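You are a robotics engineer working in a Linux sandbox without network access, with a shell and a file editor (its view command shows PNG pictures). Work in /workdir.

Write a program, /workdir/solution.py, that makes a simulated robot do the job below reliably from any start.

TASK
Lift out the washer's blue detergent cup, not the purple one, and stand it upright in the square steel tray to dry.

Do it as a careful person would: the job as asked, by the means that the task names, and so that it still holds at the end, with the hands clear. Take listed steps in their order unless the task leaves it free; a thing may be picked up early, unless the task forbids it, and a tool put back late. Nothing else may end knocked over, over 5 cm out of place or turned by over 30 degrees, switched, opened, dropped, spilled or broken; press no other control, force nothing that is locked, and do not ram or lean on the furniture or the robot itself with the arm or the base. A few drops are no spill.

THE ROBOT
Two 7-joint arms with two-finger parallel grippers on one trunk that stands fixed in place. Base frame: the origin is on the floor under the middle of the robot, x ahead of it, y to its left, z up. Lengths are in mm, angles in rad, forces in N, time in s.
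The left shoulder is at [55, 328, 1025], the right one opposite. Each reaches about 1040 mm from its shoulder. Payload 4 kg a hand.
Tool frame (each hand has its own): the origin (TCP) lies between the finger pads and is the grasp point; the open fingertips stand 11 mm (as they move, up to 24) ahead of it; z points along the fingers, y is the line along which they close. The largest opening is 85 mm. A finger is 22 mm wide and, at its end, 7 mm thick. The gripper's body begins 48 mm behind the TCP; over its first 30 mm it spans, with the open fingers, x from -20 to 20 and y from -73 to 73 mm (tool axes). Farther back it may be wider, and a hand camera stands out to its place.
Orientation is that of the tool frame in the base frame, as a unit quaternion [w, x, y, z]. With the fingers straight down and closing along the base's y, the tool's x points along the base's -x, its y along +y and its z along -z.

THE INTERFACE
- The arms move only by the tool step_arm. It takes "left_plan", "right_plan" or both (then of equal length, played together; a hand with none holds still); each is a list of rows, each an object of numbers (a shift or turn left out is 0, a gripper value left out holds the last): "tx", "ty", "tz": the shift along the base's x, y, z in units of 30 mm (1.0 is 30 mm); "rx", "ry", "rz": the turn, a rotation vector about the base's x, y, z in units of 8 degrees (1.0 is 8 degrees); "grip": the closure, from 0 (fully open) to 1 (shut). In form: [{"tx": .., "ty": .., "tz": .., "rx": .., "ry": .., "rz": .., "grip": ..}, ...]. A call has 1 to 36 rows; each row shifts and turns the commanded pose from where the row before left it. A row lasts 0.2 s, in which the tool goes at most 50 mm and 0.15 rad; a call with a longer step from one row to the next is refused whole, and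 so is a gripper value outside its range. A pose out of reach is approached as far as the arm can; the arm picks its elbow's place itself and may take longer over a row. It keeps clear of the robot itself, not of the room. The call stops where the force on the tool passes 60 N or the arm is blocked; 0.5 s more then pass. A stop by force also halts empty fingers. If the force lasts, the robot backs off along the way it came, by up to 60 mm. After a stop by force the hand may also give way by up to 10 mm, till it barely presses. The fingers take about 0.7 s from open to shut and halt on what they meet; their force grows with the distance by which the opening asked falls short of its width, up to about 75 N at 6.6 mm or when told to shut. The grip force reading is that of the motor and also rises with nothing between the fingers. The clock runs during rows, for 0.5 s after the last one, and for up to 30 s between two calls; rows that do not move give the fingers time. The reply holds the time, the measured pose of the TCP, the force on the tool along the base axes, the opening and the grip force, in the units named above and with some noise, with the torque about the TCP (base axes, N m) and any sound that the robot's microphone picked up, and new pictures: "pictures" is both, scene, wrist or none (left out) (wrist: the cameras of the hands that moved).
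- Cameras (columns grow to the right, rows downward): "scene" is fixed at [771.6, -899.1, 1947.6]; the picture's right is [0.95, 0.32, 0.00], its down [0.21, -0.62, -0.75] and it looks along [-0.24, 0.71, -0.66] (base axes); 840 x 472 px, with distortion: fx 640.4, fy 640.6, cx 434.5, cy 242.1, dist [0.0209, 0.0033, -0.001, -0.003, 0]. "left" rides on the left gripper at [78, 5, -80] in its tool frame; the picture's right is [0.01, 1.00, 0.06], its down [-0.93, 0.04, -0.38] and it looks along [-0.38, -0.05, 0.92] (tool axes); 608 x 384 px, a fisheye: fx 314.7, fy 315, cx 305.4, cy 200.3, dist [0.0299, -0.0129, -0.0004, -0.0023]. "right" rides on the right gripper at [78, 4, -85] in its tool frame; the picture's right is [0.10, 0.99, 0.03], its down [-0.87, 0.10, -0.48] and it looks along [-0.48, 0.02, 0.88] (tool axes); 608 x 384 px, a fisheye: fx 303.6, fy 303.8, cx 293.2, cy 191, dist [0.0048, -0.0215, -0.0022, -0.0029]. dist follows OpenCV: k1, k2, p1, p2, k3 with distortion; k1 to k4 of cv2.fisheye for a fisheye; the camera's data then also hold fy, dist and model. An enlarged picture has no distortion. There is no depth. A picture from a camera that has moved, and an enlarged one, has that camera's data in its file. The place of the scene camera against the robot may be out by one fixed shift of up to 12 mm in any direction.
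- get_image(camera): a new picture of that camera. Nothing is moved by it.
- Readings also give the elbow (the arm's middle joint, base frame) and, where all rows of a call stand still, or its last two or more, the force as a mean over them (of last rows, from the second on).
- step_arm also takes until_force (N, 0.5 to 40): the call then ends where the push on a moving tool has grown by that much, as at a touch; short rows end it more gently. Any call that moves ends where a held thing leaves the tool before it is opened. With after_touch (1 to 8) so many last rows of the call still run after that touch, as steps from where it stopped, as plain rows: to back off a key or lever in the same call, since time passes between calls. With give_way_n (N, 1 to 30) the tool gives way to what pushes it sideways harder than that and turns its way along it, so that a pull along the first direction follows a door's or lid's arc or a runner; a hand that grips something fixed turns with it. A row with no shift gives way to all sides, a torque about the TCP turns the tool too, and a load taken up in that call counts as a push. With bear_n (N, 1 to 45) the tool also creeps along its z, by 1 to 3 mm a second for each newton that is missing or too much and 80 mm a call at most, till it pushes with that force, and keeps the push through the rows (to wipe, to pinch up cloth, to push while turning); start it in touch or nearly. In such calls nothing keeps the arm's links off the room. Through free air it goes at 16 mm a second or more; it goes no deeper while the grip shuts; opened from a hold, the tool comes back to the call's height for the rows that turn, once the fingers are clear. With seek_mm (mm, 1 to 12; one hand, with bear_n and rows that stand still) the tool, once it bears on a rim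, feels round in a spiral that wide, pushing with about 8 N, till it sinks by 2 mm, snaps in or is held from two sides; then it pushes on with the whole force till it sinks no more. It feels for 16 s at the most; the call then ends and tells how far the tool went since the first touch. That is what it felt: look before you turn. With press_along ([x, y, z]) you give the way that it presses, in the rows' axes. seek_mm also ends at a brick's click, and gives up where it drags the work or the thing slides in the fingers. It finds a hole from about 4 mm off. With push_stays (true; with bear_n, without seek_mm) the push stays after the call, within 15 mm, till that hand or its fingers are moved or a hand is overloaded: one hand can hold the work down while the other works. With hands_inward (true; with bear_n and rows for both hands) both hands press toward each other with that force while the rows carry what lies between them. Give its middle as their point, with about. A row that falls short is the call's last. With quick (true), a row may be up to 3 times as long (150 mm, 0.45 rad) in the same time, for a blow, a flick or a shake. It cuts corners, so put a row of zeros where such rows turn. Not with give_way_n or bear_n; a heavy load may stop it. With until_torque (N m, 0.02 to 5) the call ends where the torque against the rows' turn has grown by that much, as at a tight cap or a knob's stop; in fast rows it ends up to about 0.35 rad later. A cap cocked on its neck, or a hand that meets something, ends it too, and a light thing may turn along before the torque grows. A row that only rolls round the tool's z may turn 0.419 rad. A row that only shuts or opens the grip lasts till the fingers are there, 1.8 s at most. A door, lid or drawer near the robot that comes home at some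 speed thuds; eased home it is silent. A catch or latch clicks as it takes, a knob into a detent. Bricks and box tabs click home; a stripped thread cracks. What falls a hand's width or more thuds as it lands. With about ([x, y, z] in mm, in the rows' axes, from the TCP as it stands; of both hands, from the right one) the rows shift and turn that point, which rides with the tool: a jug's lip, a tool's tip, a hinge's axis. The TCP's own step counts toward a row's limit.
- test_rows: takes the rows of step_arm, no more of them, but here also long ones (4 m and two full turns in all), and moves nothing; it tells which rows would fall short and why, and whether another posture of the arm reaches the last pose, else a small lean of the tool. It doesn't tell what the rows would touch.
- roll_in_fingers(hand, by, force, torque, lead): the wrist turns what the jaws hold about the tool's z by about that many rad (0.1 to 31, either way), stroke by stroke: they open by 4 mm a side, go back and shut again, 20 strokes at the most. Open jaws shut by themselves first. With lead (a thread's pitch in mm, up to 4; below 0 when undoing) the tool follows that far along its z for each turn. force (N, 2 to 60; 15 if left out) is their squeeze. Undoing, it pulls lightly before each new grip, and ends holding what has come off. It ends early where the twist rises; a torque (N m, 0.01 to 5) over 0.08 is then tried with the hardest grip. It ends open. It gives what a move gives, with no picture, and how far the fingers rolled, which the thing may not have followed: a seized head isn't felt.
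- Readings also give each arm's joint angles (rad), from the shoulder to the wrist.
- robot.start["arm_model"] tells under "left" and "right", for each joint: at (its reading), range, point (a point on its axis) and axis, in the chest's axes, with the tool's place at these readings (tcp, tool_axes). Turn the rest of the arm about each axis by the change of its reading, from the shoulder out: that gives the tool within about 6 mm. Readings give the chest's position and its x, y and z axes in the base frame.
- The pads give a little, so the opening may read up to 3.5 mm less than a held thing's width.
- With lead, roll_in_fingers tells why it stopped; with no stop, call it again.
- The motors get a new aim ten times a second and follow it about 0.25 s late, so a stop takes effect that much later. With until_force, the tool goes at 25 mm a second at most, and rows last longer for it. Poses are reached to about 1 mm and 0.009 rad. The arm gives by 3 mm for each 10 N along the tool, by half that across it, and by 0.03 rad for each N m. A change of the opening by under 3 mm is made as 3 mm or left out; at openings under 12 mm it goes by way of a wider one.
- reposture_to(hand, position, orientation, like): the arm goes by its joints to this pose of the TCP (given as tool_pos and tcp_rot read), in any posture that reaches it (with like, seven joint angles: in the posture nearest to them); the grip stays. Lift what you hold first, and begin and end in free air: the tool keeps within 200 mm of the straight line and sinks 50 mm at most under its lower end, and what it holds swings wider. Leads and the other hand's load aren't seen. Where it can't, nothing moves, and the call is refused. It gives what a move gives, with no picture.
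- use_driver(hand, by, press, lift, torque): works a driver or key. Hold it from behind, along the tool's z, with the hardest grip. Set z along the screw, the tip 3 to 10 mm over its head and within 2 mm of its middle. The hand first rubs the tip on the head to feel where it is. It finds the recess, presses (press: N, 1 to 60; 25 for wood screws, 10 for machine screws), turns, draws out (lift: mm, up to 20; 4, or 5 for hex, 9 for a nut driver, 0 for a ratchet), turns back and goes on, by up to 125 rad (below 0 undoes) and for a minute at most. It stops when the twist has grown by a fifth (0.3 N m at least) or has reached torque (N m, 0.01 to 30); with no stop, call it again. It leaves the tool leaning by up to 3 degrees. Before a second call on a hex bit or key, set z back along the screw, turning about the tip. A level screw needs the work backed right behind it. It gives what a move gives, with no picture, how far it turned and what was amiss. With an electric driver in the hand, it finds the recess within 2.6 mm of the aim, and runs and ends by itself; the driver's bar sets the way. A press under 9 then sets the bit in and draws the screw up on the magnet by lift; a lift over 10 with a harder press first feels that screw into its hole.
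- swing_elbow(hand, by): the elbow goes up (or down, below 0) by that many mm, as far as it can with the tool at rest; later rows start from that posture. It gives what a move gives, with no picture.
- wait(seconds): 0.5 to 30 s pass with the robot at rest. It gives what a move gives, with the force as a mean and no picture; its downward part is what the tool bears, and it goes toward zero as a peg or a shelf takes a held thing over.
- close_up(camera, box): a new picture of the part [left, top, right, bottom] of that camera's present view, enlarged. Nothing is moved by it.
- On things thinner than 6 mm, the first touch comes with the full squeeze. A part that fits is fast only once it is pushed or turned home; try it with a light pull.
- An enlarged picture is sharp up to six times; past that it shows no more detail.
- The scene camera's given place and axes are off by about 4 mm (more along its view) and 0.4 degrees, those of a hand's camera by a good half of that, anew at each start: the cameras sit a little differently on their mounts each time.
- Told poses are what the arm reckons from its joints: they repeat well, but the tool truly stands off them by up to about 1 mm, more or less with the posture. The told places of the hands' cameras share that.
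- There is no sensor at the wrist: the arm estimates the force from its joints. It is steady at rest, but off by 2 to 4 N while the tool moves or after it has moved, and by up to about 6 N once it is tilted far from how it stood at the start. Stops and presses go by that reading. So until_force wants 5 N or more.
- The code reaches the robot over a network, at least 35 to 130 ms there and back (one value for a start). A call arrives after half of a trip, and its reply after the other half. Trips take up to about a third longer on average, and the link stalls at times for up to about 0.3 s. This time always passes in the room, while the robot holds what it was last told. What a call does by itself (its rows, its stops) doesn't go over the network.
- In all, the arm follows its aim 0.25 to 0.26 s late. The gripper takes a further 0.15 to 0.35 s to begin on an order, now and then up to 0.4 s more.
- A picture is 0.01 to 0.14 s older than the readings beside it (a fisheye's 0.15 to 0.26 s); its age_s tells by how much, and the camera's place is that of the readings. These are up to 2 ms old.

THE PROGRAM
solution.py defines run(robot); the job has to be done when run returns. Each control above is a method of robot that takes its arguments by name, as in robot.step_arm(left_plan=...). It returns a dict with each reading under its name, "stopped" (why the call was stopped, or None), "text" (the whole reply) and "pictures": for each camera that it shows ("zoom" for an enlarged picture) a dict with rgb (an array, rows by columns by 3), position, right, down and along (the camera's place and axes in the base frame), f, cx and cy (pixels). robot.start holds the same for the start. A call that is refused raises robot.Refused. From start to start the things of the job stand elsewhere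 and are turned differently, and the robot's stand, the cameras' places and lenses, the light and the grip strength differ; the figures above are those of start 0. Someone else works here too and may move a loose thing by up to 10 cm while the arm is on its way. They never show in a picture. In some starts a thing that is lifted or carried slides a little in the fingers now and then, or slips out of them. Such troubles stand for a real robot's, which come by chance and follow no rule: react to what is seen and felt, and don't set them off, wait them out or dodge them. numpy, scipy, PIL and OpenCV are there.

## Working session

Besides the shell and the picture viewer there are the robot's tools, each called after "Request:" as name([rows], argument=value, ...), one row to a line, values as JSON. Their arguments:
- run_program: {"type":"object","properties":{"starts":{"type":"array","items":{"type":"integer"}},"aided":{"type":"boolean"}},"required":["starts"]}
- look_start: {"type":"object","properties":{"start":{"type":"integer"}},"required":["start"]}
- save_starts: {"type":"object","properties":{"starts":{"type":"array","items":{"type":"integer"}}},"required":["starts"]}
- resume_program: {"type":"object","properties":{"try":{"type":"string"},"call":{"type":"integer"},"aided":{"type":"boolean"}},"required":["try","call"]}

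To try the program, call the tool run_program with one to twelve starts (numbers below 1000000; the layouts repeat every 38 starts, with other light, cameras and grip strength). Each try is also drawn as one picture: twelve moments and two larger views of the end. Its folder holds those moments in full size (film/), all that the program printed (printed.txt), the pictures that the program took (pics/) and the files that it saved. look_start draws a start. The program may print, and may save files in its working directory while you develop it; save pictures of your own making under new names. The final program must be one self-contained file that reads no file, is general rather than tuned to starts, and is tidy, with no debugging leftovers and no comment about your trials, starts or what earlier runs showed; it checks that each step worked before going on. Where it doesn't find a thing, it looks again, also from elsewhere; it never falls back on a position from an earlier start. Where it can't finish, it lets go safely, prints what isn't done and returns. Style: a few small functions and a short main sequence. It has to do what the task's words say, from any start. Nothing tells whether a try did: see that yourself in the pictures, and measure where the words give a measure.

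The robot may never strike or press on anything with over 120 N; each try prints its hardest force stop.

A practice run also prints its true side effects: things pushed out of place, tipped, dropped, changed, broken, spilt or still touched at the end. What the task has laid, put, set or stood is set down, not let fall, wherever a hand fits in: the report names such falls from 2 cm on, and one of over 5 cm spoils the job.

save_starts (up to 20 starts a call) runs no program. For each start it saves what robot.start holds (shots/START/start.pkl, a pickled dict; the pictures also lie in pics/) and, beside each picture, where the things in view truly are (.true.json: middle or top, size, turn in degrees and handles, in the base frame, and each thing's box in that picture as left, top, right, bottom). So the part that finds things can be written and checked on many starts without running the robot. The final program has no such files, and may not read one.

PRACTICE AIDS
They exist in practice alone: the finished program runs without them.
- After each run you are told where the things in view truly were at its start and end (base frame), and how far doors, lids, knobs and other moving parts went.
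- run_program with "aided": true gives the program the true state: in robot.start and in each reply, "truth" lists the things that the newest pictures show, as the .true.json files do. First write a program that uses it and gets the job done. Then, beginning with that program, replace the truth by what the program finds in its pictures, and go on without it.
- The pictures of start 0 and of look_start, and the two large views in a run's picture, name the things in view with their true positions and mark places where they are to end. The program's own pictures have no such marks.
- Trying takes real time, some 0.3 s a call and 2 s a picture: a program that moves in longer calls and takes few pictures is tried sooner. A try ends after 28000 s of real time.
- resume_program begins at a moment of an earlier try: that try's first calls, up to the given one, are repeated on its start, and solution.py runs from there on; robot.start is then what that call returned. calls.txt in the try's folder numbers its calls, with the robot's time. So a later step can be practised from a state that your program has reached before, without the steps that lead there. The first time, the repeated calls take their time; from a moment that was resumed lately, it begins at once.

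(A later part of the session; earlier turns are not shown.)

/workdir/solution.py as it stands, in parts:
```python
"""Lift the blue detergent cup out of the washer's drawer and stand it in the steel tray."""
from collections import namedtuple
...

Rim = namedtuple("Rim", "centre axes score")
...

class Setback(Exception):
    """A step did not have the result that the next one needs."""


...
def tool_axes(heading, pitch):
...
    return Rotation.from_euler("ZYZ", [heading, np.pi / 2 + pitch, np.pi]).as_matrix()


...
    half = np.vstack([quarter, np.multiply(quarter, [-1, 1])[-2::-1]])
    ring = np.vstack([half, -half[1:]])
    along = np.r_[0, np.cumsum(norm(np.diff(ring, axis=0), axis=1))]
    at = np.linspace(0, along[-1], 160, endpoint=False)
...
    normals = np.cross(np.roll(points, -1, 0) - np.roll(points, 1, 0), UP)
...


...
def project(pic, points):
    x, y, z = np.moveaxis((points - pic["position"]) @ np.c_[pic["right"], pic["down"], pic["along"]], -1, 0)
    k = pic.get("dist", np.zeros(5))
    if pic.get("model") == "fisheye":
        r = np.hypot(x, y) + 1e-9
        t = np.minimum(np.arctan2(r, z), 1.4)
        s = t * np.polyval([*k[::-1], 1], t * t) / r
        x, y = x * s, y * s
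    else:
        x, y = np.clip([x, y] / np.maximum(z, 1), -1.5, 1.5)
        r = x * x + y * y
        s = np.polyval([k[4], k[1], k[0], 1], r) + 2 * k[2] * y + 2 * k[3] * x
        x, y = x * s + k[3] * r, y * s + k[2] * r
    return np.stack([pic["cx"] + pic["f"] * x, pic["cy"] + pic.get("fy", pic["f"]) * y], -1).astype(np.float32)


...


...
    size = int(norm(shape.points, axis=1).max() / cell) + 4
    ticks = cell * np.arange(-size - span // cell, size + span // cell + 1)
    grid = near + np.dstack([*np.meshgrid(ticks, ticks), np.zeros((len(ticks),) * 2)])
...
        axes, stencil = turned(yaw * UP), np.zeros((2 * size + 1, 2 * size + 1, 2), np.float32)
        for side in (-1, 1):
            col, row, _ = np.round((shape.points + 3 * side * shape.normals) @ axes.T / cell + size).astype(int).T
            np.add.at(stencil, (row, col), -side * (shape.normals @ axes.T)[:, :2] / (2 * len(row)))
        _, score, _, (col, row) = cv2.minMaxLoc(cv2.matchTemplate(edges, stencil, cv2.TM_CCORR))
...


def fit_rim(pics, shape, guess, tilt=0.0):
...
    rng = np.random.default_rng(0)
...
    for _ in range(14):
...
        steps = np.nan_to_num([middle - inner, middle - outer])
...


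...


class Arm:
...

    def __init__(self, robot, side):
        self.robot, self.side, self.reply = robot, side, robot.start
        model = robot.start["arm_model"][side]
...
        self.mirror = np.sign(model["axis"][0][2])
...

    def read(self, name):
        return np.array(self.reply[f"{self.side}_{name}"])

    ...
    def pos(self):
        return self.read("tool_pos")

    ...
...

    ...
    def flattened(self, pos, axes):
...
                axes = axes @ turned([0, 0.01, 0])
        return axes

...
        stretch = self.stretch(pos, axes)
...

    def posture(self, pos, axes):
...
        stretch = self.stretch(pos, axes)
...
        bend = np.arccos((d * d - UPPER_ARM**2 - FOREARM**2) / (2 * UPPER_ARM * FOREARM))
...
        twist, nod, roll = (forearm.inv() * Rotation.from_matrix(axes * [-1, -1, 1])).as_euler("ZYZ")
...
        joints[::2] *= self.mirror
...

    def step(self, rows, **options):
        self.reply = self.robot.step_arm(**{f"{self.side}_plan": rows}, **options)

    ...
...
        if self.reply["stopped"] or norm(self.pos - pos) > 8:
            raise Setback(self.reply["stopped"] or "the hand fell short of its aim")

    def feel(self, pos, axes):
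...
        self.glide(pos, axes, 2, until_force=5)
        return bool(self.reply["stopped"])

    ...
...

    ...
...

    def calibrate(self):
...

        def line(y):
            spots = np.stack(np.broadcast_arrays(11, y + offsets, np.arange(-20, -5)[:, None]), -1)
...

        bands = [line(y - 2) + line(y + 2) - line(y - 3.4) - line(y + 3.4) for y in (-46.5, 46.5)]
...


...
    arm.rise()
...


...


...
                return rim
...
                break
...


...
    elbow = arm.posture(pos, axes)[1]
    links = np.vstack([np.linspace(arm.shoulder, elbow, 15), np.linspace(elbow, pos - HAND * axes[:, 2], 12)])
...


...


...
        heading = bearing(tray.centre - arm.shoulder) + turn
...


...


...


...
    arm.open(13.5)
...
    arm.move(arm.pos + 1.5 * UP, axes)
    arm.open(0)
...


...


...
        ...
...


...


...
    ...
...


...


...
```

```bash
cd /workdir && cat > main.py <<'E'
"""Lift the blue detergent cup out of the washer's drawer and stand it in the steel tray."""
from collections import namedtuple
from itertools import product

import cv2
import numpy as np
from numpy.linalg import norm
from scipy.spatial.transform import Rotation

UP = np.array([0.0, 0.0, 1.0])
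UPPER_ARM, FOREARM, HAND, REACH = 421, 315, 310, 727
DRAWER_HEIGHT = 1275  # Roughly; only for the first search.
# The washer, measured from the "seat": the rim of the cup in the drawer, x to the left, y to the front.
TOP, FRONT, TRAY_RIM, CLEAR = 42, -140, 87, 175
PLACES_ON_TOP = np.array([(-250, -330, TRAY_RIM), (-80, -300, TRAY_RIM), (-420, -300, TRAY_RIM)])
CUP_SPACING = 102
PROUD = 25  # The rim of the cup in the tray stands this far above the tray's.
PINCH = np.array([-12, -40, 0])  # Where the fingers take the cup's wall.

Rim = namedtuple("Rim", "centre axes score")
Shape = namedtuple("Shape", "points normals shade symmetry")
Hold = namedtuple("Hold", "pos axes pitch")


class Setback(Exception):
    """A step did not have the result that the next one needs."""


def level(angle):
    return np.array([np.cos(angle), np.sin(angle), 0.0])


def bearing(vector):
    return np.arctan2(vector[1], vector[0])


def turned(vector):
    return Rotation.from_rotvec(vector).as_matrix()


def at_height(point, z):
    return np.r_[point[:2], z]


def tool_axes(heading, pitch):
    """Fingers pitched below the level, closing sideways, with the camera on top."""
    return Rotation.from_euler("ZYZ", [heading, np.pi / 2 + pitch, np.pi]).as_matrix()


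# Seeing: cups and tray are found by their rims, which show as thin light bands.

def tint(rgb, low, high):
    r, g, b = np.moveaxis(rgb, -1, 0)
    vivid = np.clip(((b - np.minimum(r, g)) / (b + 12) - 0.2) / 0.15, 0, 1)
    hue = (g - r) / np.maximum(b - np.minimum(r, g), 1)
    return np.sqrt(b) * vivid * np.clip((hue - low) / 0.15, 0, 1) * np.clip((high - hue) / 0.15, 0, 1)


def lightness(rgb):
    return np.sqrt(rgb.min(axis=-1))


def outline(quarter):
    """Evenly spaced points and outward normals of a rim, from the corners of one quarter."""
    half = np.vstack([quarter, np.multiply(quarter, [-1, 1])[-2::-1]])
    ring = np.vstack([half, -half[1:]])
    along = np.r_[0, np.cumsum(norm(np.diff(ring, axis=0), axis=1))]
    at = np.linspace(0, along[-1], 160, endpoint=False)
    points = np.c_[np.interp(at, along, ring[:, 0]), np.interp(at, along, ring[:, 1]), 0 * at]
    normals = np.cross(np.roll(points, -1, 0) - np.roll(points, 1, 0), UP)
    return points, normals / norm(normals, axis=1)[:, None]


CUP = Shape(*outline([(64.7, 0), (63, 29), (57.5, 35.6), (47, 39), (0, 40)]), lambda rgb: tint(rgb, -0.12, 0.8), np.pi)
PURPLE_CUP = CUP._replace(shade=lambda rgb: tint(rgb, -1.0, -0.12))
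TRAY = Shape(*outline([(99, 0), (99, 79), (96.3, 89), (89, 96.3), (79, 99), (0, 99)]), lightness, np.pi / 2)


def project(pic, points):
    x, y, z = np.moveaxis((points - pic["position"]) @ np.c_[pic["right"], pic["down"], pic["along"]], -1, 0)
    k = pic.get("dist", np.zeros(5))
    if pic.get("model") == "fisheye":
        r = np.hypot(x, y) + 1e-9
        t = np.minimum(np.arctan2(r, z), 1.4)
        s = t * np.polyval([*k[::-1], 1], t * t) / r
        x, y = x * s, y * s
    else:
        x, y = np.clip([x, y] / np.maximum(z, 1), -1.5, 1.5)
        r = x * x + y * y
        s = np.polyval([k[4], k[1], k[0], 1], r) + 2 * k[2] * y + 2 * k[3] * x
        x, y = x * s + k[3] * r, y * s + k[2] * r
    return np.stack([pic["cx"] + pic["f"] * x, pic["cy"] + pic.get("fy", pic["f"]) * y], -1).astype(np.float32)


def sampler(pic, shade):
    """A function that gives the picture's shade at points of the room."""
    image = shade(cv2.GaussianBlur(pic["rgb"].astype(np.float32), (0, 0), 0.7))
    return lambda points: cv2.remap(image, project(pic, points), None, cv2.INTER_LINEAR, borderValue=np.nan)


def search_rim(pic, shape, near, span, cell=2.0):
    """The best match in a plan view of the level plane through near."""
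    size = int(norm(shape.points, axis=1).max() / cell) + 4
    ticks = cell * np.arange(-size - span // cell, size + span // cell + 1)
    grid = near + np.dstack([*np.meshgrid(ticks, ticks), np.zeros((len(ticks),) * 2)])
    plan = cv2.GaussianBlur(sampler(pic, shape.shade)(grid), (0, 0), 1.0)
    edges = np.nan_to_num(np.dstack(np.gradient(plan)[::-1]))
    edges /= norm(edges, axis=2, keepdims=True) + 0.25
    matches = []
    for yaw in np.linspace(0, shape.symmetry, 45, endpoint=False):
        axes, stencil = turned(yaw * UP), np.zeros((2 * size + 1, 2 * size + 1, 2), np.float32)
        for side in (-1, 1):
            col, row, _ = np.round((shape.points + 3 * side * shape.normals) @ axes.T / cell + size).astype(int).T
            np.add.at(stencil, (row, col), -side * (shape.normals @ axes.T)[:, :2] / (2 * len(row)))
        _, score, _, (col, row) = cv2.minMaxLoc(cv2.matchTemplate(edges, stencil, cv2.TM_CCORR))
        matches.append(Rim(grid[row + size, col + size], axes, score))
    return max(matches, key=lambda rim: rim.score)


def fit_rim(pics, shape, guess, tilt=0.0):
    """Refine a rim's pose in all pictures at once (cross-entropy search), keeping near its height."""
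    shades = [sampler(pic, shape.shade) for pic in pics]
    rng = np.random.default_rng(0)
    moves = rng.normal(size=(200, 6)) * [4, 4, 6, tilt, tilt, 0.03]
    sight = pics[0]["position"] - guess.centre
    moves[:, :2] += moves[:, 2:3] * sight[:2] / sight[2]
    for _ in range(14):
        axes = (turned(moves[:, 3:]) @ guess.axes).transpose(0, 2, 1)
        lines = [(shape.points + k * shape.normals) @ axes + guess.centre + moves[:, None, :3] for k in (-4.2, 0, 4.2)]
        inner, middle, outer = (np.array([shade(line) for shade in shades]) for line in lines)
        steps = np.nan_to_num([middle - inner, middle - outer])
        scores = (steps / (np.abs(steps) + 1)).mean(axis=(0, 1, 3)) - (moves[:, 2] / 60) ** 2
        best = moves[np.argsort(-scores)[:25]]
        moves = rng.multivariate_normal(best.mean(axis=0), 1.5 * np.cov(best.T), len(moves))
    move = best.mean(axis=0)
    return Rim(guess.centre + move[:3], turned(move[3:]) @ guess.axes, scores.max())


def locate(pic, shape, near, span, heights):
    found = [fit_rim([pic], shape, search_rim(pic, shape, at_height(near, z), span)) for z in heights]
    return max(found, key=lambda rim: rim.score)


def facing(rim, direction):
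    """The same rim, with its x axis toward the given side."""
    flip = np.copysign(1, rim.axes[:, 0] @ direction)
    return rim._replace(axes=rim.axes * [flip, flip, 1])


class Arm:
    """One arm: its latest readings, its reach and its checked moves."""

    def __init__(self, robot, side):
        self.robot, self.side, self.reply = robot, side, robot.start
        model = robot.start["arm_model"][side]
        self.shoulder = at_height(model["point"][0], 0) + robot.start["chest position"]
        self.mirror = np.sign(model["axis"][0][2])
        self.camera_error = np.zeros(3)
        self.hold = None

    def read(self, name):
        return np.array(self.reply[f"{self.side}_{name}"])

    @property
    def pos(self):
        return self.read("tool_pos")

    @property
    def axes(self):
        return Rotation.from_quat(np.roll(self.read("tcp_rot"), -1)).as_matrix()

    @property
    def holding(self):
        return self.hold is not None and 1 < self.read("finger_gap") < 9

    def stretch(self, pos, axes):
        return pos - HAND * axes[:, 2] - self.shoulder

    def spare(self, pos, axes):
        return REACH - norm(self.stretch(pos, axes))

    def flattened(self, pos, axes):
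        """The axes, pitched up until pos is within reach."""
        for _ in range(50):
            if self.spare(pos, axes) < 0:
                axes = axes @ turned([0, 0.01, 0])
        return axes

    def drawn_in(self, pos, axes):
        """The place, drawn toward the shoulder until it is within reach."""
        stretch = self.stretch(pos, axes)
        excess = norm(stretch[:2]) - np.sqrt(max(REACH**2 - stretch[2] ** 2, 0))
        return pos - max(excess, 0) * level(bearing(stretch))

    def posture(self, pos, axes):
        """The joint angles that keep the elbow highest, and the elbow's place."""
        stretch = self.stretch(pos, axes)
        d, heading = min(norm(stretch), REACH), bearing(stretch)
        bend = np.arccos((d * d - UPPER_ARM**2 - FOREARM**2) / (2 * UPPER_ARM * FOREARM))
        lean = np.arccos(stretch[2] / norm(stretch)) - np.arcsin(FOREARM * np.sin(bend) / d)
        forearm = Rotation.from_euler("ZY", [heading, lean + bend])
        twist, nod, roll = (forearm.inv() * Rotation.from_matrix(axes * [-1, -1, 1])).as_euler("ZYZ")
        joints = np.array([heading, lean, 0, bend, -twist, nod, -roll])
        joints[::2] *= self.mirror
        return joints, self.shoulder + UPPER_ARM * (np.sin(lean) * level(heading) + np.cos(lean) * UP)

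    def step(self, rows, **options):
        self.reply = self.robot.step_arm(**{f"{self.side}_plan": rows}, **options)

    def glide(self, pos, axes, stride, **options):
        shift, turn = pos - self.pos, Rotation.from_matrix(self.flattened(pos, axes) @ self.axes.T).as_rotvec()
        count = int(np.clip(np.ceil(max(norm(shift), 350 * norm(turn)) / stride), 1, 36))
        row = np.r_[shift / 30, np.degrees(turn) / 8] / count
        self.step([dict(zip(("tx", "ty", "tz", "rx", "ry", "rz"), row.tolist()))] * count, **options)

    def move(self, pos, axes, stride=35):
        self.glide(pos, axes, stride)
        if self.reply["stopped"] or norm(self.pos - pos) > 8:
            raise Setback(self.reply["stopped"] or "the hand fell short of its aim")

    def feel(self, pos, axes):
        """Creep toward pos, and tell whether something was touched on the way."""
        self.glide(pos, axes, 2, until_force=5)
        return bool(self.reply["stopped"])

    def open(self, gap):
        self.step([{"grip": 1 - gap / 85}] * 3)

    def rise(self):
        """Bring a hanging hand up above the furniture, and roll its camera to the top."""
        if self.axes[2, 0] < 0.5:
            pos = self.shoulder + 310 * level(bearing(self.pos - self.shoulder)) + 420 * UP
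            self.move(pos, tool_axes(0, 0.8) * [-1, -1, 1])
            self.move(pos, self.axes @ turned(self.mirror * self.read("joint angles")[6] * UP), 48)

    def perch(self, heading, distance):
        self.move(self.shoulder + distance * level(heading) + 465 * UP, tool_axes(heading, 0.35))

    def lift_elbow(self):
        self.reply = self.robot.swing_elbow(hand=self.side, by=150)
        self.reply = self.robot.reposture_to(
            hand=self.side, position=self.pos.tolist(), orientation=self.read("tcp_rot").tolist(),
            like=self.posture(self.pos, self.axes)[0].tolist())

    def picture(self):
        pic = self.robot.get_image(camera=self.side)["pictures"][self.side]
        return {**pic, "position": pic["position"] - self.axes @ self.camera_error}

    def look(self, point, heading, back):
        """A picture from short of the point, looking ahead and down."""
        axes = tool_axes(heading, 0.42)
        self.move(self.drawn_in(point - back * level(heading), tool_axes(heading, 0.3)), axes, 22 if self.holding else 35)
        return self.picture()

    def calibrate(self):
        """Correct the camera's place by where it sees the light edges of the open finger pads."""
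        light, offsets = sampler(self.picture(), lightness), np.arange(-8, 8, 0.2)

        def line(y):
            spots = np.stack(np.broadcast_arrays(11, y + offsets, np.arange(-20, -5)[:, None]), -1)
            return light(self.pos + spots @ self.axes.T).mean(axis=0)

        bands = [line(y - 2) + line(y + 2) - line(y - 3.4) - line(y + 3.4) for y in (-46.5, 46.5)]
        left, right = offsets[np.argmax(bands, axis=1)]
        print(" squint", left, right, np.max(bands, axis=1))
        self.camera_error += [0, (left + right) / 2, 0]


def sightings(arm):
    """The scene, then the room as the hand's camera sees it."""
    yield arm.robot.start["pictures"]["scene"]
    arm.rise()
    for heading in (0, 0.8, -0.8):
        arm.perch(heading, 400)
        yield arm.picture()


def find_drawer(arm):
    for pic in sightings(arm):
        seat = search_rim(pic, CUP, np.array([600, 0, DRAWER_HEIGHT]), 900)
        if seat.score > 0.3:
            return facing(seat, np.cross(UP, seat.centre))
    raise Setback("the blue cup is not to be seen")


def find(arm, seat, name, shape, places, rises):
    """Look at one place after another, and once more at what shows there, until a rim is seen plainly."""
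    for place in places:
        for _ in range(2):
            pic = arm.look(at_height(place, seat.centre[2] + CLEAR), bearing(place - arm.shoulder), 140)
            rim = locate(pic, shape, place, 280, seat.centre[2] + np.array(rises))
            if rim.score > 0.36 and norm((rim.centre - place)[:2]) < 60:
                return rim
            if rim.score < 0.15:
                break
            place = rim.centre
    raise Setback(f"the {name} is not to be seen")


def on_top(seat):
    return list(seat.centre + PLACES_ON_TOP @ seat.axes.T)


def elbow_room(arm, seat, pos, axes):
    """How far the middle lines of the arm's links stay from the washer."""
    elbow = arm.posture(pos, axes)[1]
    links = np.vstack([np.linspace(arm.shoulder, elbow, 15), np.linspace(elbow, pos - HAND * axes[:, 2], 12)])
    _, ahead, height = ((links - seat.centre) @ seat.axes).T
    return np.hypot(np.maximum(ahead - FRONT, 0), np.maximum(height - TOP, 0)).min()


def pinch_point(pitch):
    """The TCP in the cup's frame, as deep as the rim lets the hand go at this pitch."""
    return PINCH + (14 - 30 * np.sin(pitch)) * UP


def plan_placing(arm, seat, tray, pitch):
    """The hand's place and heading that stand the cup well inside the tray, and the room left to the arm."""
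    best = (-np.inf, 0, None, None)
    for turn, dx, dy in product(np.radians(np.arange(-45, 46, 7.5)), *[np.arange(-28, 29, 7)] * 2):
        heading = bearing(tray.centre - arm.shoulder) + turn
        frame, axes = turned(heading * UP), tool_axes(heading, pitch)
        pos = tray.centre + tray.axes @ [dx, dy, PROUD] + frame @ pinch_point(pitch)
        spare = min(arm.spare(pos, axes), arm.spare(pos + 55 * UP, tool_axes(heading, 0.05)))
        if spare >= 0 and np.abs(CUP.points @ frame.T @ tray.axes + [dx, dy, 0]).max() < 83:
            room = elbow_room(arm, seat, pos, axes)
            merit = min(room, 110) + 0.4 * min(spare, 40) - 0.5 * np.hypot(dx, dy) - 3 * abs(turn)
            if merit > best[0]:
                best = (merit, room, pos, heading)
    return best[1:]


def steepest_placing(arm, seat, tray, steepest):
    """The steepest pitch, which bites deepest, at which the arm gets to the tray clear of the washer."""
    for wanted, pitch in product((100, 65), np.arange(steepest, 0.17, -0.035)):
        room, pos, heading = plan_placing(arm, seat, tray, pitch)
        if room > wanted:
            return pitch, pos, heading
    raise Setback("the tray is out of reach")


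def look_closely(arm, cup):
    """The cup's exact pose, and by how much the purple cup narrows the gap beside its wall."""
    beside, heading = cup.centre - 20 * cup.axes[:, 1], bearing(cup.axes[:, 0])
    pics = [arm.look(at_height(beside, max(arm.pos[2], cup.centre[2] + 100)), heading, 130), arm.look(beside + 60 * UP, heading, 85)]
    cup = fit_rim(pics, CUP, cup)
    if cup.score < 0.42:
        raise Setback("the cup does not stand where it was seen")
    purple = fit_rim(pics, PURPLE_CUP, cup._replace(centre=cup.centre - (CUP_SPACING - 4) * cup.axes[:, 1]))
    crowding = CUP_SPACING - (cup.centre - purple.centre) @ cup.axes[:, 1]
    return cup, max(crowding, 0) if purple.score > 0.25 else 0


def grip(arm, seat, cup, tray):
    """Feel the fingers down over the cup's wall, ease it off its neighbour and pinch it."""
    cup, crowding = look_closely(arm, facing(cup, cup.centre - arm.shoulder))
    heading, aside = bearing(cup.axes[:, 0]), crowding * cup.axes[:, 1]
    axes = arm.flattened(cup.centre + cup.axes @ PINCH + 20 * UP, tool_axes(heading, 0.52))
    pitch = steepest_placing(arm, seat, tray, np.arcsin(-axes[2, 2]))[0]
    pos, axes = cup.centre + cup.axes @ pinch_point(pitch), tool_axes(heading, pitch)
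    arm.open(13.5)
    arm.move(pos + aside / 2 + 28 * UP, axes, 20)
    arm.feel(pos + aside / 2 - 12 * UP, axes)
    first = arm.pos[2] - pos[2]
    arm.move(at_height(pos + aside, arm.pos[2] + 2), axes, 3)
    touched = arm.feel(pos + aside - 12 * UP, axes)
    print("pitch %.0f crowding %.1f touch %.1f %.1f" % (np.degrees(pitch), crowding, first, arm.pos[2] - pos[2]))
    if not touched or arm.pos[2] > pos[2] + 8:
        raise Setback("the fingers did not get down over the cup's wall")
    arm.move(arm.pos + 1.5 * UP, axes)
    arm.open(0)
    arm.hold = Hold(arm.pos, axes, pitch)
    if not arm.holding:
        raise Setback("the fingers missed the cup's wall")


def way_up(arm, seat):
    """Places from where the cup was gripped to the height at which it clears the tray."""
    pos, axes, _ = arm.hold
    flat, high = tool_axes(bearing(axes[:, 2]), 0.1), seat.centre[2] + CLEAR + 20
    heights = [z for z in (pos[2] + 55, pos[2] + 95) if z < high - 20] + [high]
    return [arm.drawn_in(at_height(pos + 3 * axes[:, 1], z), flat) for z in heights]


def lift(arm, seat):
    for pos in way_up(arm, seat):
        arm.move(pos, arm.hold.axes, 14)
        if not arm.holding:
            raise Setback("the cup slipped out of the fingers")


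def set_down(arm, pos, axes):
    """Lower the cup until it stands, at about the height of pos, and let it go."""
    touched = arm.feel(pos - 15 * UP, axes)
    print("set down %.1f" % (arm.pos[2] - pos[2]))
    if arm.holding and (not touched or arm.pos[2] > pos[2] + 28):
        raise Setback("the cup did not come to stand at the expected height")
    arm.open(18)
    arm.hold = None


def place(arm, seat, tray):
    """Carry the cup over the tray, make sure that the tray is still there, and stand the cup in it."""
    pitch, pos, heading = steepest_placing(arm, seat, tray, arm.hold.pitch)
    axes = tool_axes(heading, pitch)
    arm.move(arm.drawn_in(at_height(pos, seat.centre[2] + CLEAR + 20), tool_axes(heading, 0.05)), axes, 22)
    seen = locate(arm.picture(), TRAY, tray.centre, 130, [tray.centre[2]])
    if norm((seen.centre - tray.centre)[:2]) > 8:
        raise Setback("the tray is not where it was")
    arm.move(pos + 55 * UP, axes, 14)
    set_down(arm, pos, axes)


def stands_in(cup, tray):
    rim = (cup.centre + CUP.points @ cup.axes.T - tray.centre) @ tray.axes
    return np.abs(rim[:, :2]).max() < 103 and np.abs(rim[:, 2] - PROUD).max() < 10


def get_clear(arm, seat):
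    """Raise the hand above everything on the washer; an empty one opens."""
    flat = tool_axes(bearing(arm.axes[:, 2]), 0.05)
    if not arm.holding and arm.read("finger_gap") < 10:
        arm.open(13.5)
    for z in (min(arm.pos[2] + 45, seat.centre[2] + CLEAR), seat.centre[2] + CLEAR):
        if arm.pos[2] < z - 5:
            arm.move(arm.drawn_in(at_height(arm.pos, z), flat), arm.axes, 14)
    if not arm.holding:
        arm.open(85)


def run(robot):
    right, left = Arm(robot, "right"), Arm(robot, "left")
    seat = find_drawer(right)
    flat = tool_axes(bearing(seat.axes[:, 0]), 0.2)
    arm = right if right.spare(seat.centre + seat.axes @ PINCH, flat) > -20 else left
    arm.rise()
    arm.perch(bearing(on_top(seat)[0] - arm.shoulder), 565)
    arm.lift_elbow()
    arm.calibrate()
    cup = seat = facing(find(arm, seat, "blue cup", CUP, [seat.centre], (-15, 0, 15)), seat.axes[:, 0])
    tray = find(arm, seat, "tray", TRAY, on_top(seat), [TRAY_RIM])
    for _ in range(6):
        try:
            if not arm.holding:
                grip(arm, seat, cup, tray)
                lift(arm, seat)
            place(arm, seat, tray)
        except Setback as setback:
            print(setback)
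        get_clear(arm, seat)
        last = arm.pos
        if not arm.holding:
            cup = find(arm, seat, "blue cup", CUP, [last, seat.centre] + on_top(seat), (0, TRAY_RIM + PROUD))
        tray = find(arm, seat, "tray", TRAY, [tray.centre] + on_top(seat), [TRAY_RIM])
        if not arm.holding and stands_in(cup, tray):
            print("done")
            break
    arm.perch(bearing(arm.pos - arm.shoulder), 450)
E
cat > dbg.py <<'E'


# ---- practice logging ----
np.set_printoptions(precision=1, suppress=True, linewidth=220)
_T = {}; _D = []; _P = {}
def _upd(r):
    t = r.get('truth')
    if t is None: return
    if isinstance(t, dict): t = t.get('things', t)
    for x in t: _T[x['name']] = x
def _ts(nm):
    x = _T.get(nm)
    return f"{np.array(x['centre'])} y{x['yaw']:.0f} t{x['tilt']}" if x else ''
class _R:
    def __init__(s, r): s._r = r; s.start = r.start; s.Refused = r.Refused; s.n = 0; _upd(r.start)
    def __getattr__(s, k):
        f = getattr(s._r, k)
        def g(**kw):
            import inspect
            s.n += 1
            who = [x.function for x in inspect.stack(0)[1:7] if x.function not in ('step', 'glide', 'picture', 'run')][:2]
            try: r = f(**kw)
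            except s._r.Refused as e:
                print(s.n, k, 'REFUSED', e); raise
            _upd(r)
            h = kw.get('hand') or ('left' if 'left_plan' in kw else 'right' if 'right_plan' in kw else None)
            if h and f'{h}_tool_pos' in r:
                R = Rotation.from_quat(np.roll(r[h + '_tcp_rot'], -1)).as_matrix()
                _P.update(pos=np.array(r[h + '_tool_pos']), axes=R, gap=r[h + '_finger_gap'])
                snd = [l for l in r['text'].split('\n') if any(w in l.lower() for w in ('sound', 'thud', 'click', 'hear'))]
                print(s.n, '/'.join(who), 't', r['t'], np.array(r[h + '_tool_pos']), 'h%.0f p%.0f' % (np.degrees(bearing(R[:, 2])), np.degrees(np.arcsin(-R[2, 2]))), 'gap', r[h + '_finger_gap'], 'F', np.array(r[h + '_wrist_force']), 'q', np.array(r[h + '_joint angles']), 'STOP ' + r['stopped'][:90] if r['stopped'] else '', *snd)
            else:
                inh = ''
                if 1 < _P.get('gap', 0) < 9 and 'detergent cup' in _T:
                    inh = f"INHAND {(_T['detergent cup']['centre'] - _P['pos']) @ _P['axes']}"
                print(s.n, 'PIC', '/'.join(who), 'cup', _ts('detergent cup'), 'tray', _ts('steel tray'), 'purple', _ts('softener cup'), inh)
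                _D.append(dict(n=s.n, who=who, pic=list(r['pictures'].values())[0], truth=dict(_T), **_P))
            return r
        return g
def _wrap(f):
    def g(pics, shape, *a, **kw):
        r = f(pics, shape, *a, **kw)
        nm = 'detergent cup' if shape is CUP else 'steel tray' if shape is TRAY else 'softener cup'
        x = _T.get(nm); e = ''; sy = np.degrees(shape.symmetry)
        if x:
            c = r.centre - r.axes[:, 2] * (22.5 if shape is TRAY else 33)
            e = f"err {(c - x['centre']) @ turned(bearing(_P['axes'][:, 2]) * UP)} yaw {(np.degrees(bearing(r.axes[:, 0])) - x['yaw'] + sy / 2) % sy - sy / 2:.1f} truetilt {x['tilt']}"
        print('    fit', nm[:5], len(pics), r.centre, 'yaw %.1f tilt %.1f score %.2f' % (np.degrees(bearing(r.axes[:, 0])), np.degrees(np.arccos(min(1, r.axes[2, 2]))), r.score), e)
        return r
    return g
fit_rim = _wrap(fit_rim)
_run = run
def run(robot):
    import contextlib, traceback, pickle
    with open('log.txt', 'w', buffering=1) as buf, contextlib.redirect_stdout(buf):
        try: _run(_R(robot))
        except Exception: print('CRASH', traceback.format_exc()[-600:])
    pickle.dump(_D, open('data.pkl', 'wb'))
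    print('\n'.join(l[:200] for l in open('log.txt').read().split('\n') if l and not l[0].isdigit() and l[0] != ' '))
E
cat main.py dbg.py > solution.py; python3 -c "
from main import *
print(tool_axes(0,.3).round(2))"; df -h /workdir | tail -1
```

```text
[[ 0.3   0.    0.96]
 [ 0.   -1.    0.  ]
 [ 0.96  0.   -0.3 ]]
/dev/vda        252G  2.0G   80G   3% /
```

Request:
run_program(starts=[87,62,57,1011,29,23], aided=true)

```text
start 87: the program ran to its end; ended at 100 s after 55 calls; force stops 0; side effects: none; picture: runs/015_start87/film.png
truly, at the start (base frame, mm): detergent cup middle [665.0, -398.0, 1240.0], turned -177.0 degrees; steel tray middle [613.0, -649.0, 1338.0], turned -57.0 degrees; washer power button middle [549.0, -511.0, 1227.0], slid to -0.0 (shut 0.0, open 2.0); washer program dial middle [222.0, -521.0, 1256.0], turned to 0.0 degrees (shut 0.0, open 280.0); washer door middle [444.0, -521.0, 891.0], turned to 0.0 degrees (shut 0.0, open 105.0); washer dispenser drawer middle [664.0, -368.0, 1240.0], slid to 195.7 (shut 0.0, open 215.0); softener cup middle [670.0, -500.0, 1240.0], turned -177.0 degrees
truly, at the end (base frame, mm): detergent cup middle [612.0, -648.0, 1352.0], turned 149.0 degrees; steel tray middle [613.0, -649.0, 1338.0], turned -57.0 degrees; washer program dial middle [222.0, -521.0, 1256.0], turned to 0.0 degrees (shut 0.0, open 280.0); softener cup middle [667.0, -498.0, 1240.0], turned -180.0 degrees; washer dispenser drawer middle [664.0, -368.0, 1240.0], slid to 195.7 (shut 0.0, open 215.0)
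truly, parts that move: washer power button slides from 0 (shut) to 2 (open) mm: -0 at the start, -0 to -0 on the way, -0 at the end; washer program dial turns from 0 (shut) to 280 (open) degrees: 0 at the start, 0 to 0 on the way, 0 at the end; washer door turns from 0 (shut) to 105 (open) degrees: 0 at the start, 0 to 0 on the way, 0 at the end; washer dispenser drawer slides from 0 (shut) to 215 (open) mm: 195.7 at the start, 195.7 to 195.7 on the way, 195.7 at the end; washer spin speed button slides from 0 (shut) to 2 (open) mm: -0 at the start, -0 to -0 on the way, -0 at the end; washer signal button slides from 0 (shut) to 2 (open) mm: -0 at the start, -0 to -0 on the way, -0 at the end; washer temperature button slides from 0 (shut) to 2 (open) mm: -0 at the start, -0 to -0 on the way, -0 at the end
pitch 30 crowding 0.9 touch 2.2 2.3
the tray is not where it was
the tray is not where it was
the tray is not where it was
the tray is not where it was
set down 15.2
done

start 62: the program ran to its end; ended at 83 s after 52 calls; force stops 0; side effects: odds tin tipped; odds tin on the floor; odds tin was pushed out of place; washer soap cup is still touched; picture: runs/015_start62/film.png
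truly, at the start (base frame, mm): detergent cup middle [579.0, -8.0, 1247.0], turned -92.0 degrees; steel tray middle [846.0, -70.0, 1344.0], turned 103.0 degrees; light switch middle [621.0, 543.0, 1191.0], turned to 25.0 degrees (shut -25.0, open 25.0); plant room door knob middle [403.0, 584.0, 875.0], turned to -0.0 degrees (shut 0.0, open 55.0); exhaust fan switch middle [667.0, 541.0, 1183.0], turned to -25.0 degrees (shut -25.0, open 25.0); washer dispenser drawer middle [549.0, -7.0, 1247.0], slid to 205.3 (shut 0.0, open 215.0); washer door middle [694.0, -239.0, 898.0], turned to 0.0 degrees (shut 0.0, open 105.0); plant room door middle [72.0, 594.0, 1038.0], turned to 0.0 degrees (shut 0.0, open 95.0)
truly, at the end (base frame, mm): detergent cup middle [690.0, -400.0, 1398.0], turned 174.0 degrees; washer program dial middle [676.0, -460.0, 1263.0], turned to 0.0 degrees (shut 0.0, open 280.0); washer spin speed button middle [688.0, -223.0, 1234.0], slid to -0.0 (shut 0.0, open 2.0); washer temperature button middle [690.0, -180.0, 1234.0], slid to -0.0 (shut 0.0, open 2.0); light switch middle [621.0, 543.0, 1191.0], turned to 25.0 degrees (shut -25.0, open 25.0); dryer water drawer middle [734.0, -705.0, 1247.0], slid to 0.0 (shut 0.0, open 215.0); plant room door knob middle [403.0, 584.0, 875.0], turned to -0.0 degrees (shut 0.0, open 55.0); exhaust fan switch middle [667.0, 541.0, 1183.0], turned to -25.0 degrees (shut -25.0, open 25.0); washer power button middle [692.0, -133.0, 1234.0], slid to -0.0 (shut 0.0, open 2.0); washer dispenser drawer middle [549.0, -7.0, 1247.0], slid to 205.4 (shut 0.0, open 215.0); plant room door middle [72.0, 594.0, 1038.0], turned to -0.0 degrees (shut 0.0, open 95.0); dryer power button middle [672.0, -825.0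, 1234.0], slid to -0.0 (shut 0.0, open 2.0)
truly, parts that move: light switch turns from -25 (shut) to 25 (open) degrees: 25 at the start, 25 to 25 on the way, 25 at the end; plant room door knob turns from 0 (shut) to 55 (open) degrees: -0 at the start, -0 to -0 on the way, -0 at the end; exhaust fan switch turns from -25 (shut) to 25 (open) degrees: -25 at the start, -25 to -25 on the way, -25 at the end; washer dispenser drawer slides from 0 (shut) to 215 (open) mm: 205.3 at the start, 205.3 to 205.4 on the way, 205.4 at the end; washer door turns from 0 (shut) to 105 (open) degrees: 0 at the start, 0 to 0 on the way, 0 at the end; plant room door turns from 0 (shut) to 95 (open) degrees: 0 at the start, 0 to 0 on the way, -0 at the end; washer signal button slides from 0 (shut) to 2 (open) mm: -0 at the start, -0 to -0 on the way, -0 at the end; washer start button slides from 0 (shut) to 2 (open) mm: -0 at the start, -0 to -0 on the way, -0 at the end
pitch 24 crowding 1.1 touch -1.1 -1.2
the tray is not where it was
the tray is not where it was
the tray is not where it was
CRASH Traceback (most recent call last):
<run_path>.Setback: the tray is not to be seen

start 57: the program ran to its end; ended at 82 s after 51 calls; force stops 0; side effects: washer soap cup is still touched; picture: runs/015_start57/film.png
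truly, at the start (base frame, mm): detergent cup middle [543.0, 118.0, 1240.0], turned -94.0 degrees; steel tray middle [775.0, -126.0, 1337.0], turned -122.0 degrees; washer dispenser drawer middle [513.0, 106.0, 1240.0], slid to 201.5 (shut 0.0, open 215.0); softener cup middle [645.0, 111.0, 1240.0], turned -94.0 degrees; light switch middle [603.0, 653.0, 1184.0], turned to 25.0 degrees (shut -25.0, open 25.0); washer door middle [644.0, -131.0, 891.0], turned to 0.0 degrees (shut 0.0, open 105.0); exhaust fan switch middle [649.0, 650.0, 1176.0], turned to -25.0 degrees (shut -25.0, open 25.0)
truly, at the end (base frame, mm): detergent cup middle [499.0, -166.0, 1456.0], turned -164.0 degrees; steel tray middle [775.0, -126.0, 1337.0], turned -122.0 degrees; washer dispenser drawer middle [513.0, 106.0, 1240.0], slid to 201.5 (shut 0.0, open 215.0); washer start button middle [633.0, -215.0, 1227.0], slid to -0.0 (shut 0.0, open 2.0); washer program dial middle [618.0, -351.0, 1256.0], turned to 0.0 degrees (shut 0.0, open 280.0); softener cup middle [647.0, 111.0, 1240.0], turned -94.0 degrees; light switch middle [603.0, 653.0, 1184.0], turned to 25.0 degrees (shut -25.0, open 25.0); exhaust fan switch middle [649.0, 650.0, 1176.0], turned to -25.0 degrees (shut -25.0, open 25.0)
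truly, parts that move: washer dispenser drawer slides from 0 (shut) to 215 (open) mm: 201.5 at the start, 201.5 to 201.5 on the way, 201.5 at the end; light switch turns from -25 (shut) to 25 (open) degrees: 25 at the start, 25 to 25 on the way, 25 at the end; washer door turns from 0 (shut) to 105 (open) degrees: 0 at the start, 0 to 0 on the way, 0 at the end; exhaust fan switch turns from -25 (shut) to 25 (open) degrees: -25 at the start, -25 to -25 on the way, -25 at the end; washer start button slides from 0 (shut) to 2 (open) mm: -0 at the start, -0 to -0 on the way, -0 at the end; washer signal button slides from 0 (shut) to 2 (open) mm: -0 at the start, -0 to -0 on the way, -0 at the end; washer spin speed button slides from 0 (shut) to 2 (open) mm: -0 at the start, -0 to -0 on the way, -0 at the end; washer program dial turns from 0 (shut) to 280 (open) degrees: 0 at the start, 0 to 0 on the way, 0 at the end
pitch 30 crowding 0.0 touch 2.2 2.5
the tray is not where it was
the tray is not where it was
the tray is not where it was
the tray is not where it was
the tray is not where it was
the tray is not where it was

start 1011: the program ran to its end; ended at 24 s after 8 calls; force stops 0; side effects: none; picture: runs/015_start1011/film.png
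truly, at the start (base frame, mm): detergent cup middle [470.0, 584.0, 1237.0], turned -91.0 degrees; steel tray middle [773.0, 484.0, 1335.0], turned -24.0 degrees; washer dispenser drawer middle [440.0, 584.0, 1238.0], slid to 196.8 (shut 0.0, open 215.0); washer program dial middle [566.0, 134.0, 1253.0], turned to 0.0 degrees (shut 0.0, open 280.0); dryer door middle [566.0, -335.0, 888.0], turned to 0.0 degrees (shut 0.0, open 105.0); washer door middle [580.0, 356.0, 888.0], turned to 0.0 degrees (shut 0.0, open 105.0); softener cup middle [572.0, 583.0, 1237.0], turned -91.0 degrees; dryer water drawer middle [629.0, -110.0, 1238.0], slid to 0.0 (shut 0.0, open 215.0)
truly, at the end (base frame, mm): detergent cup middle [470.0, 584.0, 1237.0], turned -91.0 degrees; steel tray middle [773.0, 484.0, 1335.0], turned -24.0 degrees; washer dispenser drawer middle [440.0, 584.0, 1238.0], slid to 196.8 (shut 0.0, open 215.0); washer program dial middle [566.0, 134.0, 1253.0], turned to 0.0 degrees (shut 0.0, open 280.0); washer door middle [580.0, 356.0, 888.0], turned to 0.0 degrees (shut 0.0, open 105.0); dryer program dial middle [558.0, -558.0, 1253.0], turned to 0.0 degrees (shut 0.0, open 280.0); softener cup middle [572.0, 583.0, 1237.0], turned -91.0 degrees
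truly, parts that move: washer dispenser drawer slides from 0 (shut) to 215 (open) mm: 196.8 at the start, 196.8 to 196.8 on the way, 196.8 at the end; washer program dial turns from 0 (shut) to 280 (open) degrees: 0 at the start, 0 to 0 on the way, 0 at the end; dryer door turns from 0 (shut) to 105 (open) degrees: 0 at the start, 0 to 0 on the way, 0 at the end; washer door turns from 0 (shut) to 105 (open) degrees: 0 at the start, 0 to 0 on the way, 0 at the end; dryer water drawer slides from 0 (shut) to 215 (open) mm: 0 at the start, 0 to 0 on the way, 0 at the end; washer signal button slides from 0 (shut) to 2 (open) mm: -0 at the start, -0 to -0 on the way, -0 at the end; washer spin speed button slides from 0 (shut) to 2 (open) mm: -0 at the start, -0 to -0 on the way, -0 at the end; washer start button slides from 0 (shut) to 2 (open) mm: -0 at the start, -0 to -0 on the way, -0 at the end
CRASH Traceback (most recent call last):
<run_path>.Setback: the blue cup is not to be seen

start 29: the program ran to its end; ended at 78 s after 51 calls; force stops 0; side effects: washer soap cup is still touched; picture: runs/015_start29/film.png
truly, at the start (base frame, mm): detergent cup middle [765.0, 260.0, 1235.0], turned -128.0 degrees; steel tray middle [865.0, -32.0, 1333.0], turned -134.0 degrees; dryer water drawer middle [471.0, -388.0, 1235.0], slid to 0.0 (shut 0.0, open 215.0); washer program dial middle [570.0, -156.0, 1251.0], turned to 0.0 degrees (shut 0.0, open 280.0); dryer door middle [284.0, -529.0, 886.0], turned to 0.0 degrees (shut 0.0, open 105.0); washer dispenser drawer middle [742.0, 279.0, 1235.0], slid to 197.8 (shut 0.0, open 215.0)
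truly, at the end (base frame, mm): detergent cup middle [473.0, -136.0, 1445.0], turned -160.0 degrees; steel tray middle [864.0, -32.0, 1333.0], turned -134.0 degrees; washer program dial middle [570.0, -156.0, 1251.0], turned to 0.0 degrees (shut 0.0, open 280.0); dryer water drawer middle [471.0, -388.0, 1235.0], slid to 0.0 (shut 0.0, open 215.0); washer dispenser drawer middle [742.0, 279.0, 1235.0], slid to 197.8 (shut 0.0, open 215.0)
truly, parts that move: dryer water drawer slides from 0 (shut) to 215 (open) mm: 0 at the start, 0 to 0 on the way, 0 at the end; washer program dial turns from 0 (shut) to 280 (open) degrees: 0 at the start, 0 to 0 on the way, 0 at the end; dryer door turns from 0 (shut) to 105 (open) degrees: 0 at the start, 0 to 0 on the way, 0 at the end; washer dispenser drawer slides from 0 (shut) to 215 (open) mm: 197.8 at the start, 197.8 to 197.8 on the way, 197.8 at the end; washer power button slides from 0 (shut) to 2 (open) mm: -0 at the start, -0 to -0 on the way, -0 at the end; washer temperature button slides from 0 (shut) to 2 (open) mm: -0 at the start, -0 to -0 on the way, -0 at the end
pitch 17 crowding 0.0 touch 11.6 6.0
the tray is not where it was
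the tray is not where it was
the tray is not where it was
the tray is not where it was
the tray is not where it was
the tray is not where it was

start 23: the program ran to its end; ended at 154 s after 98 calls; force stops 0; side effects: none; picture: runs/015_start23/film.png
truly, at the start (base frame, mm): detergent cup middle [470.0, 584.0, 1237.0], turned -91.0 degrees; steel tray middle [773.0, 484.0, 1335.0], turned -24.0 degrees; washer dispenser drawer middle [440.0, 584.0, 1238.0], slid to 196.8 (shut 0.0, open 215.0); dryer door middle [566.0, -335.0, 888.0], turned to 0.0 degrees (shut 0.0, open 105.0); washer door middle [580.0, 356.0, 888.0], turned to 0.0 degrees (shut 0.0, open 105.0); softener cup middle [572.0, 583.0, 1237.0], turned -91.0 degrees
truly, at the end (base frame, mm): detergent cup middle [776.0, 478.0, 1349.0], turned -165.0 degrees; steel tray middle [774.0, 484.0, 1335.0], turned -24.0 degrees; washer dispenser drawer middle [440.0, 584.0, 1238.0], slid to 196.8 (shut 0.0, open 215.0); dryer door middle [566.0, -335.0, 888.0], turned to 0.0 degrees (shut 0.0, open 105.0); softener cup middle [572.0, 583.0, 1237.0], turned -91.0 degrees; washer program dial middle [566.0, 134.0, 1253.0], turned to 0.0 degrees (shut 0.0, open 280.0)
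truly, parts that move: washer dispenser drawer slides from 0 (shut) to 215 (open) mm: 196.8 at the start, 196.8 to 196.8 on the way, 196.8 at the end; dryer door turns from 0 (shut) to 105 (open) degrees: 0 at the start, 0 to 0 on the way, 0 at the end; washer door turns from 0 (shut) to 105 (open) degrees: 0 at the start, 0 to 0 on the way, 0 at the end; dryer dry level button slides from 0 (shut) to 2 (open) mm: -0 at the start, -0 to -0 on the way, -0 at the end; dryer temperature button slides from 0 (shut) to 2 (open) mm: -0 at the start, -0 to -0 on the way, -0 at the end; dryer power button slides from 0 (shut) to 2 (open) mm: -0 at the start, -0 to -0 on the way, -0 at the end; washer program dial turns from 0 (shut) to 280 (open) degrees: 0 at the start, 0 to 0 on the way, 0 at the end; dryer water drawer slides from 0 (shut) to 215 (open) mm: 0 at the start, 0 to 0 on the way, 0 at the end
pitch 30 crowding 0.0 touch 4.2 4.6
stopped in row 4 (left hand): the held thing left the tool; the commanded pose is now the measured one
pitch 30 crowding 0.0 touch 2.8 3.2
the tray is not where it was
the tray is not where it was
set down 19.5
pitch 30 crowding 0.0 touch -9.7 -9.9
the fingers did not get down over the cup's wall
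pitch 30 crowding 0.0 touch -8.5 -10.0
the fingers did not get down over the cup's wall
```

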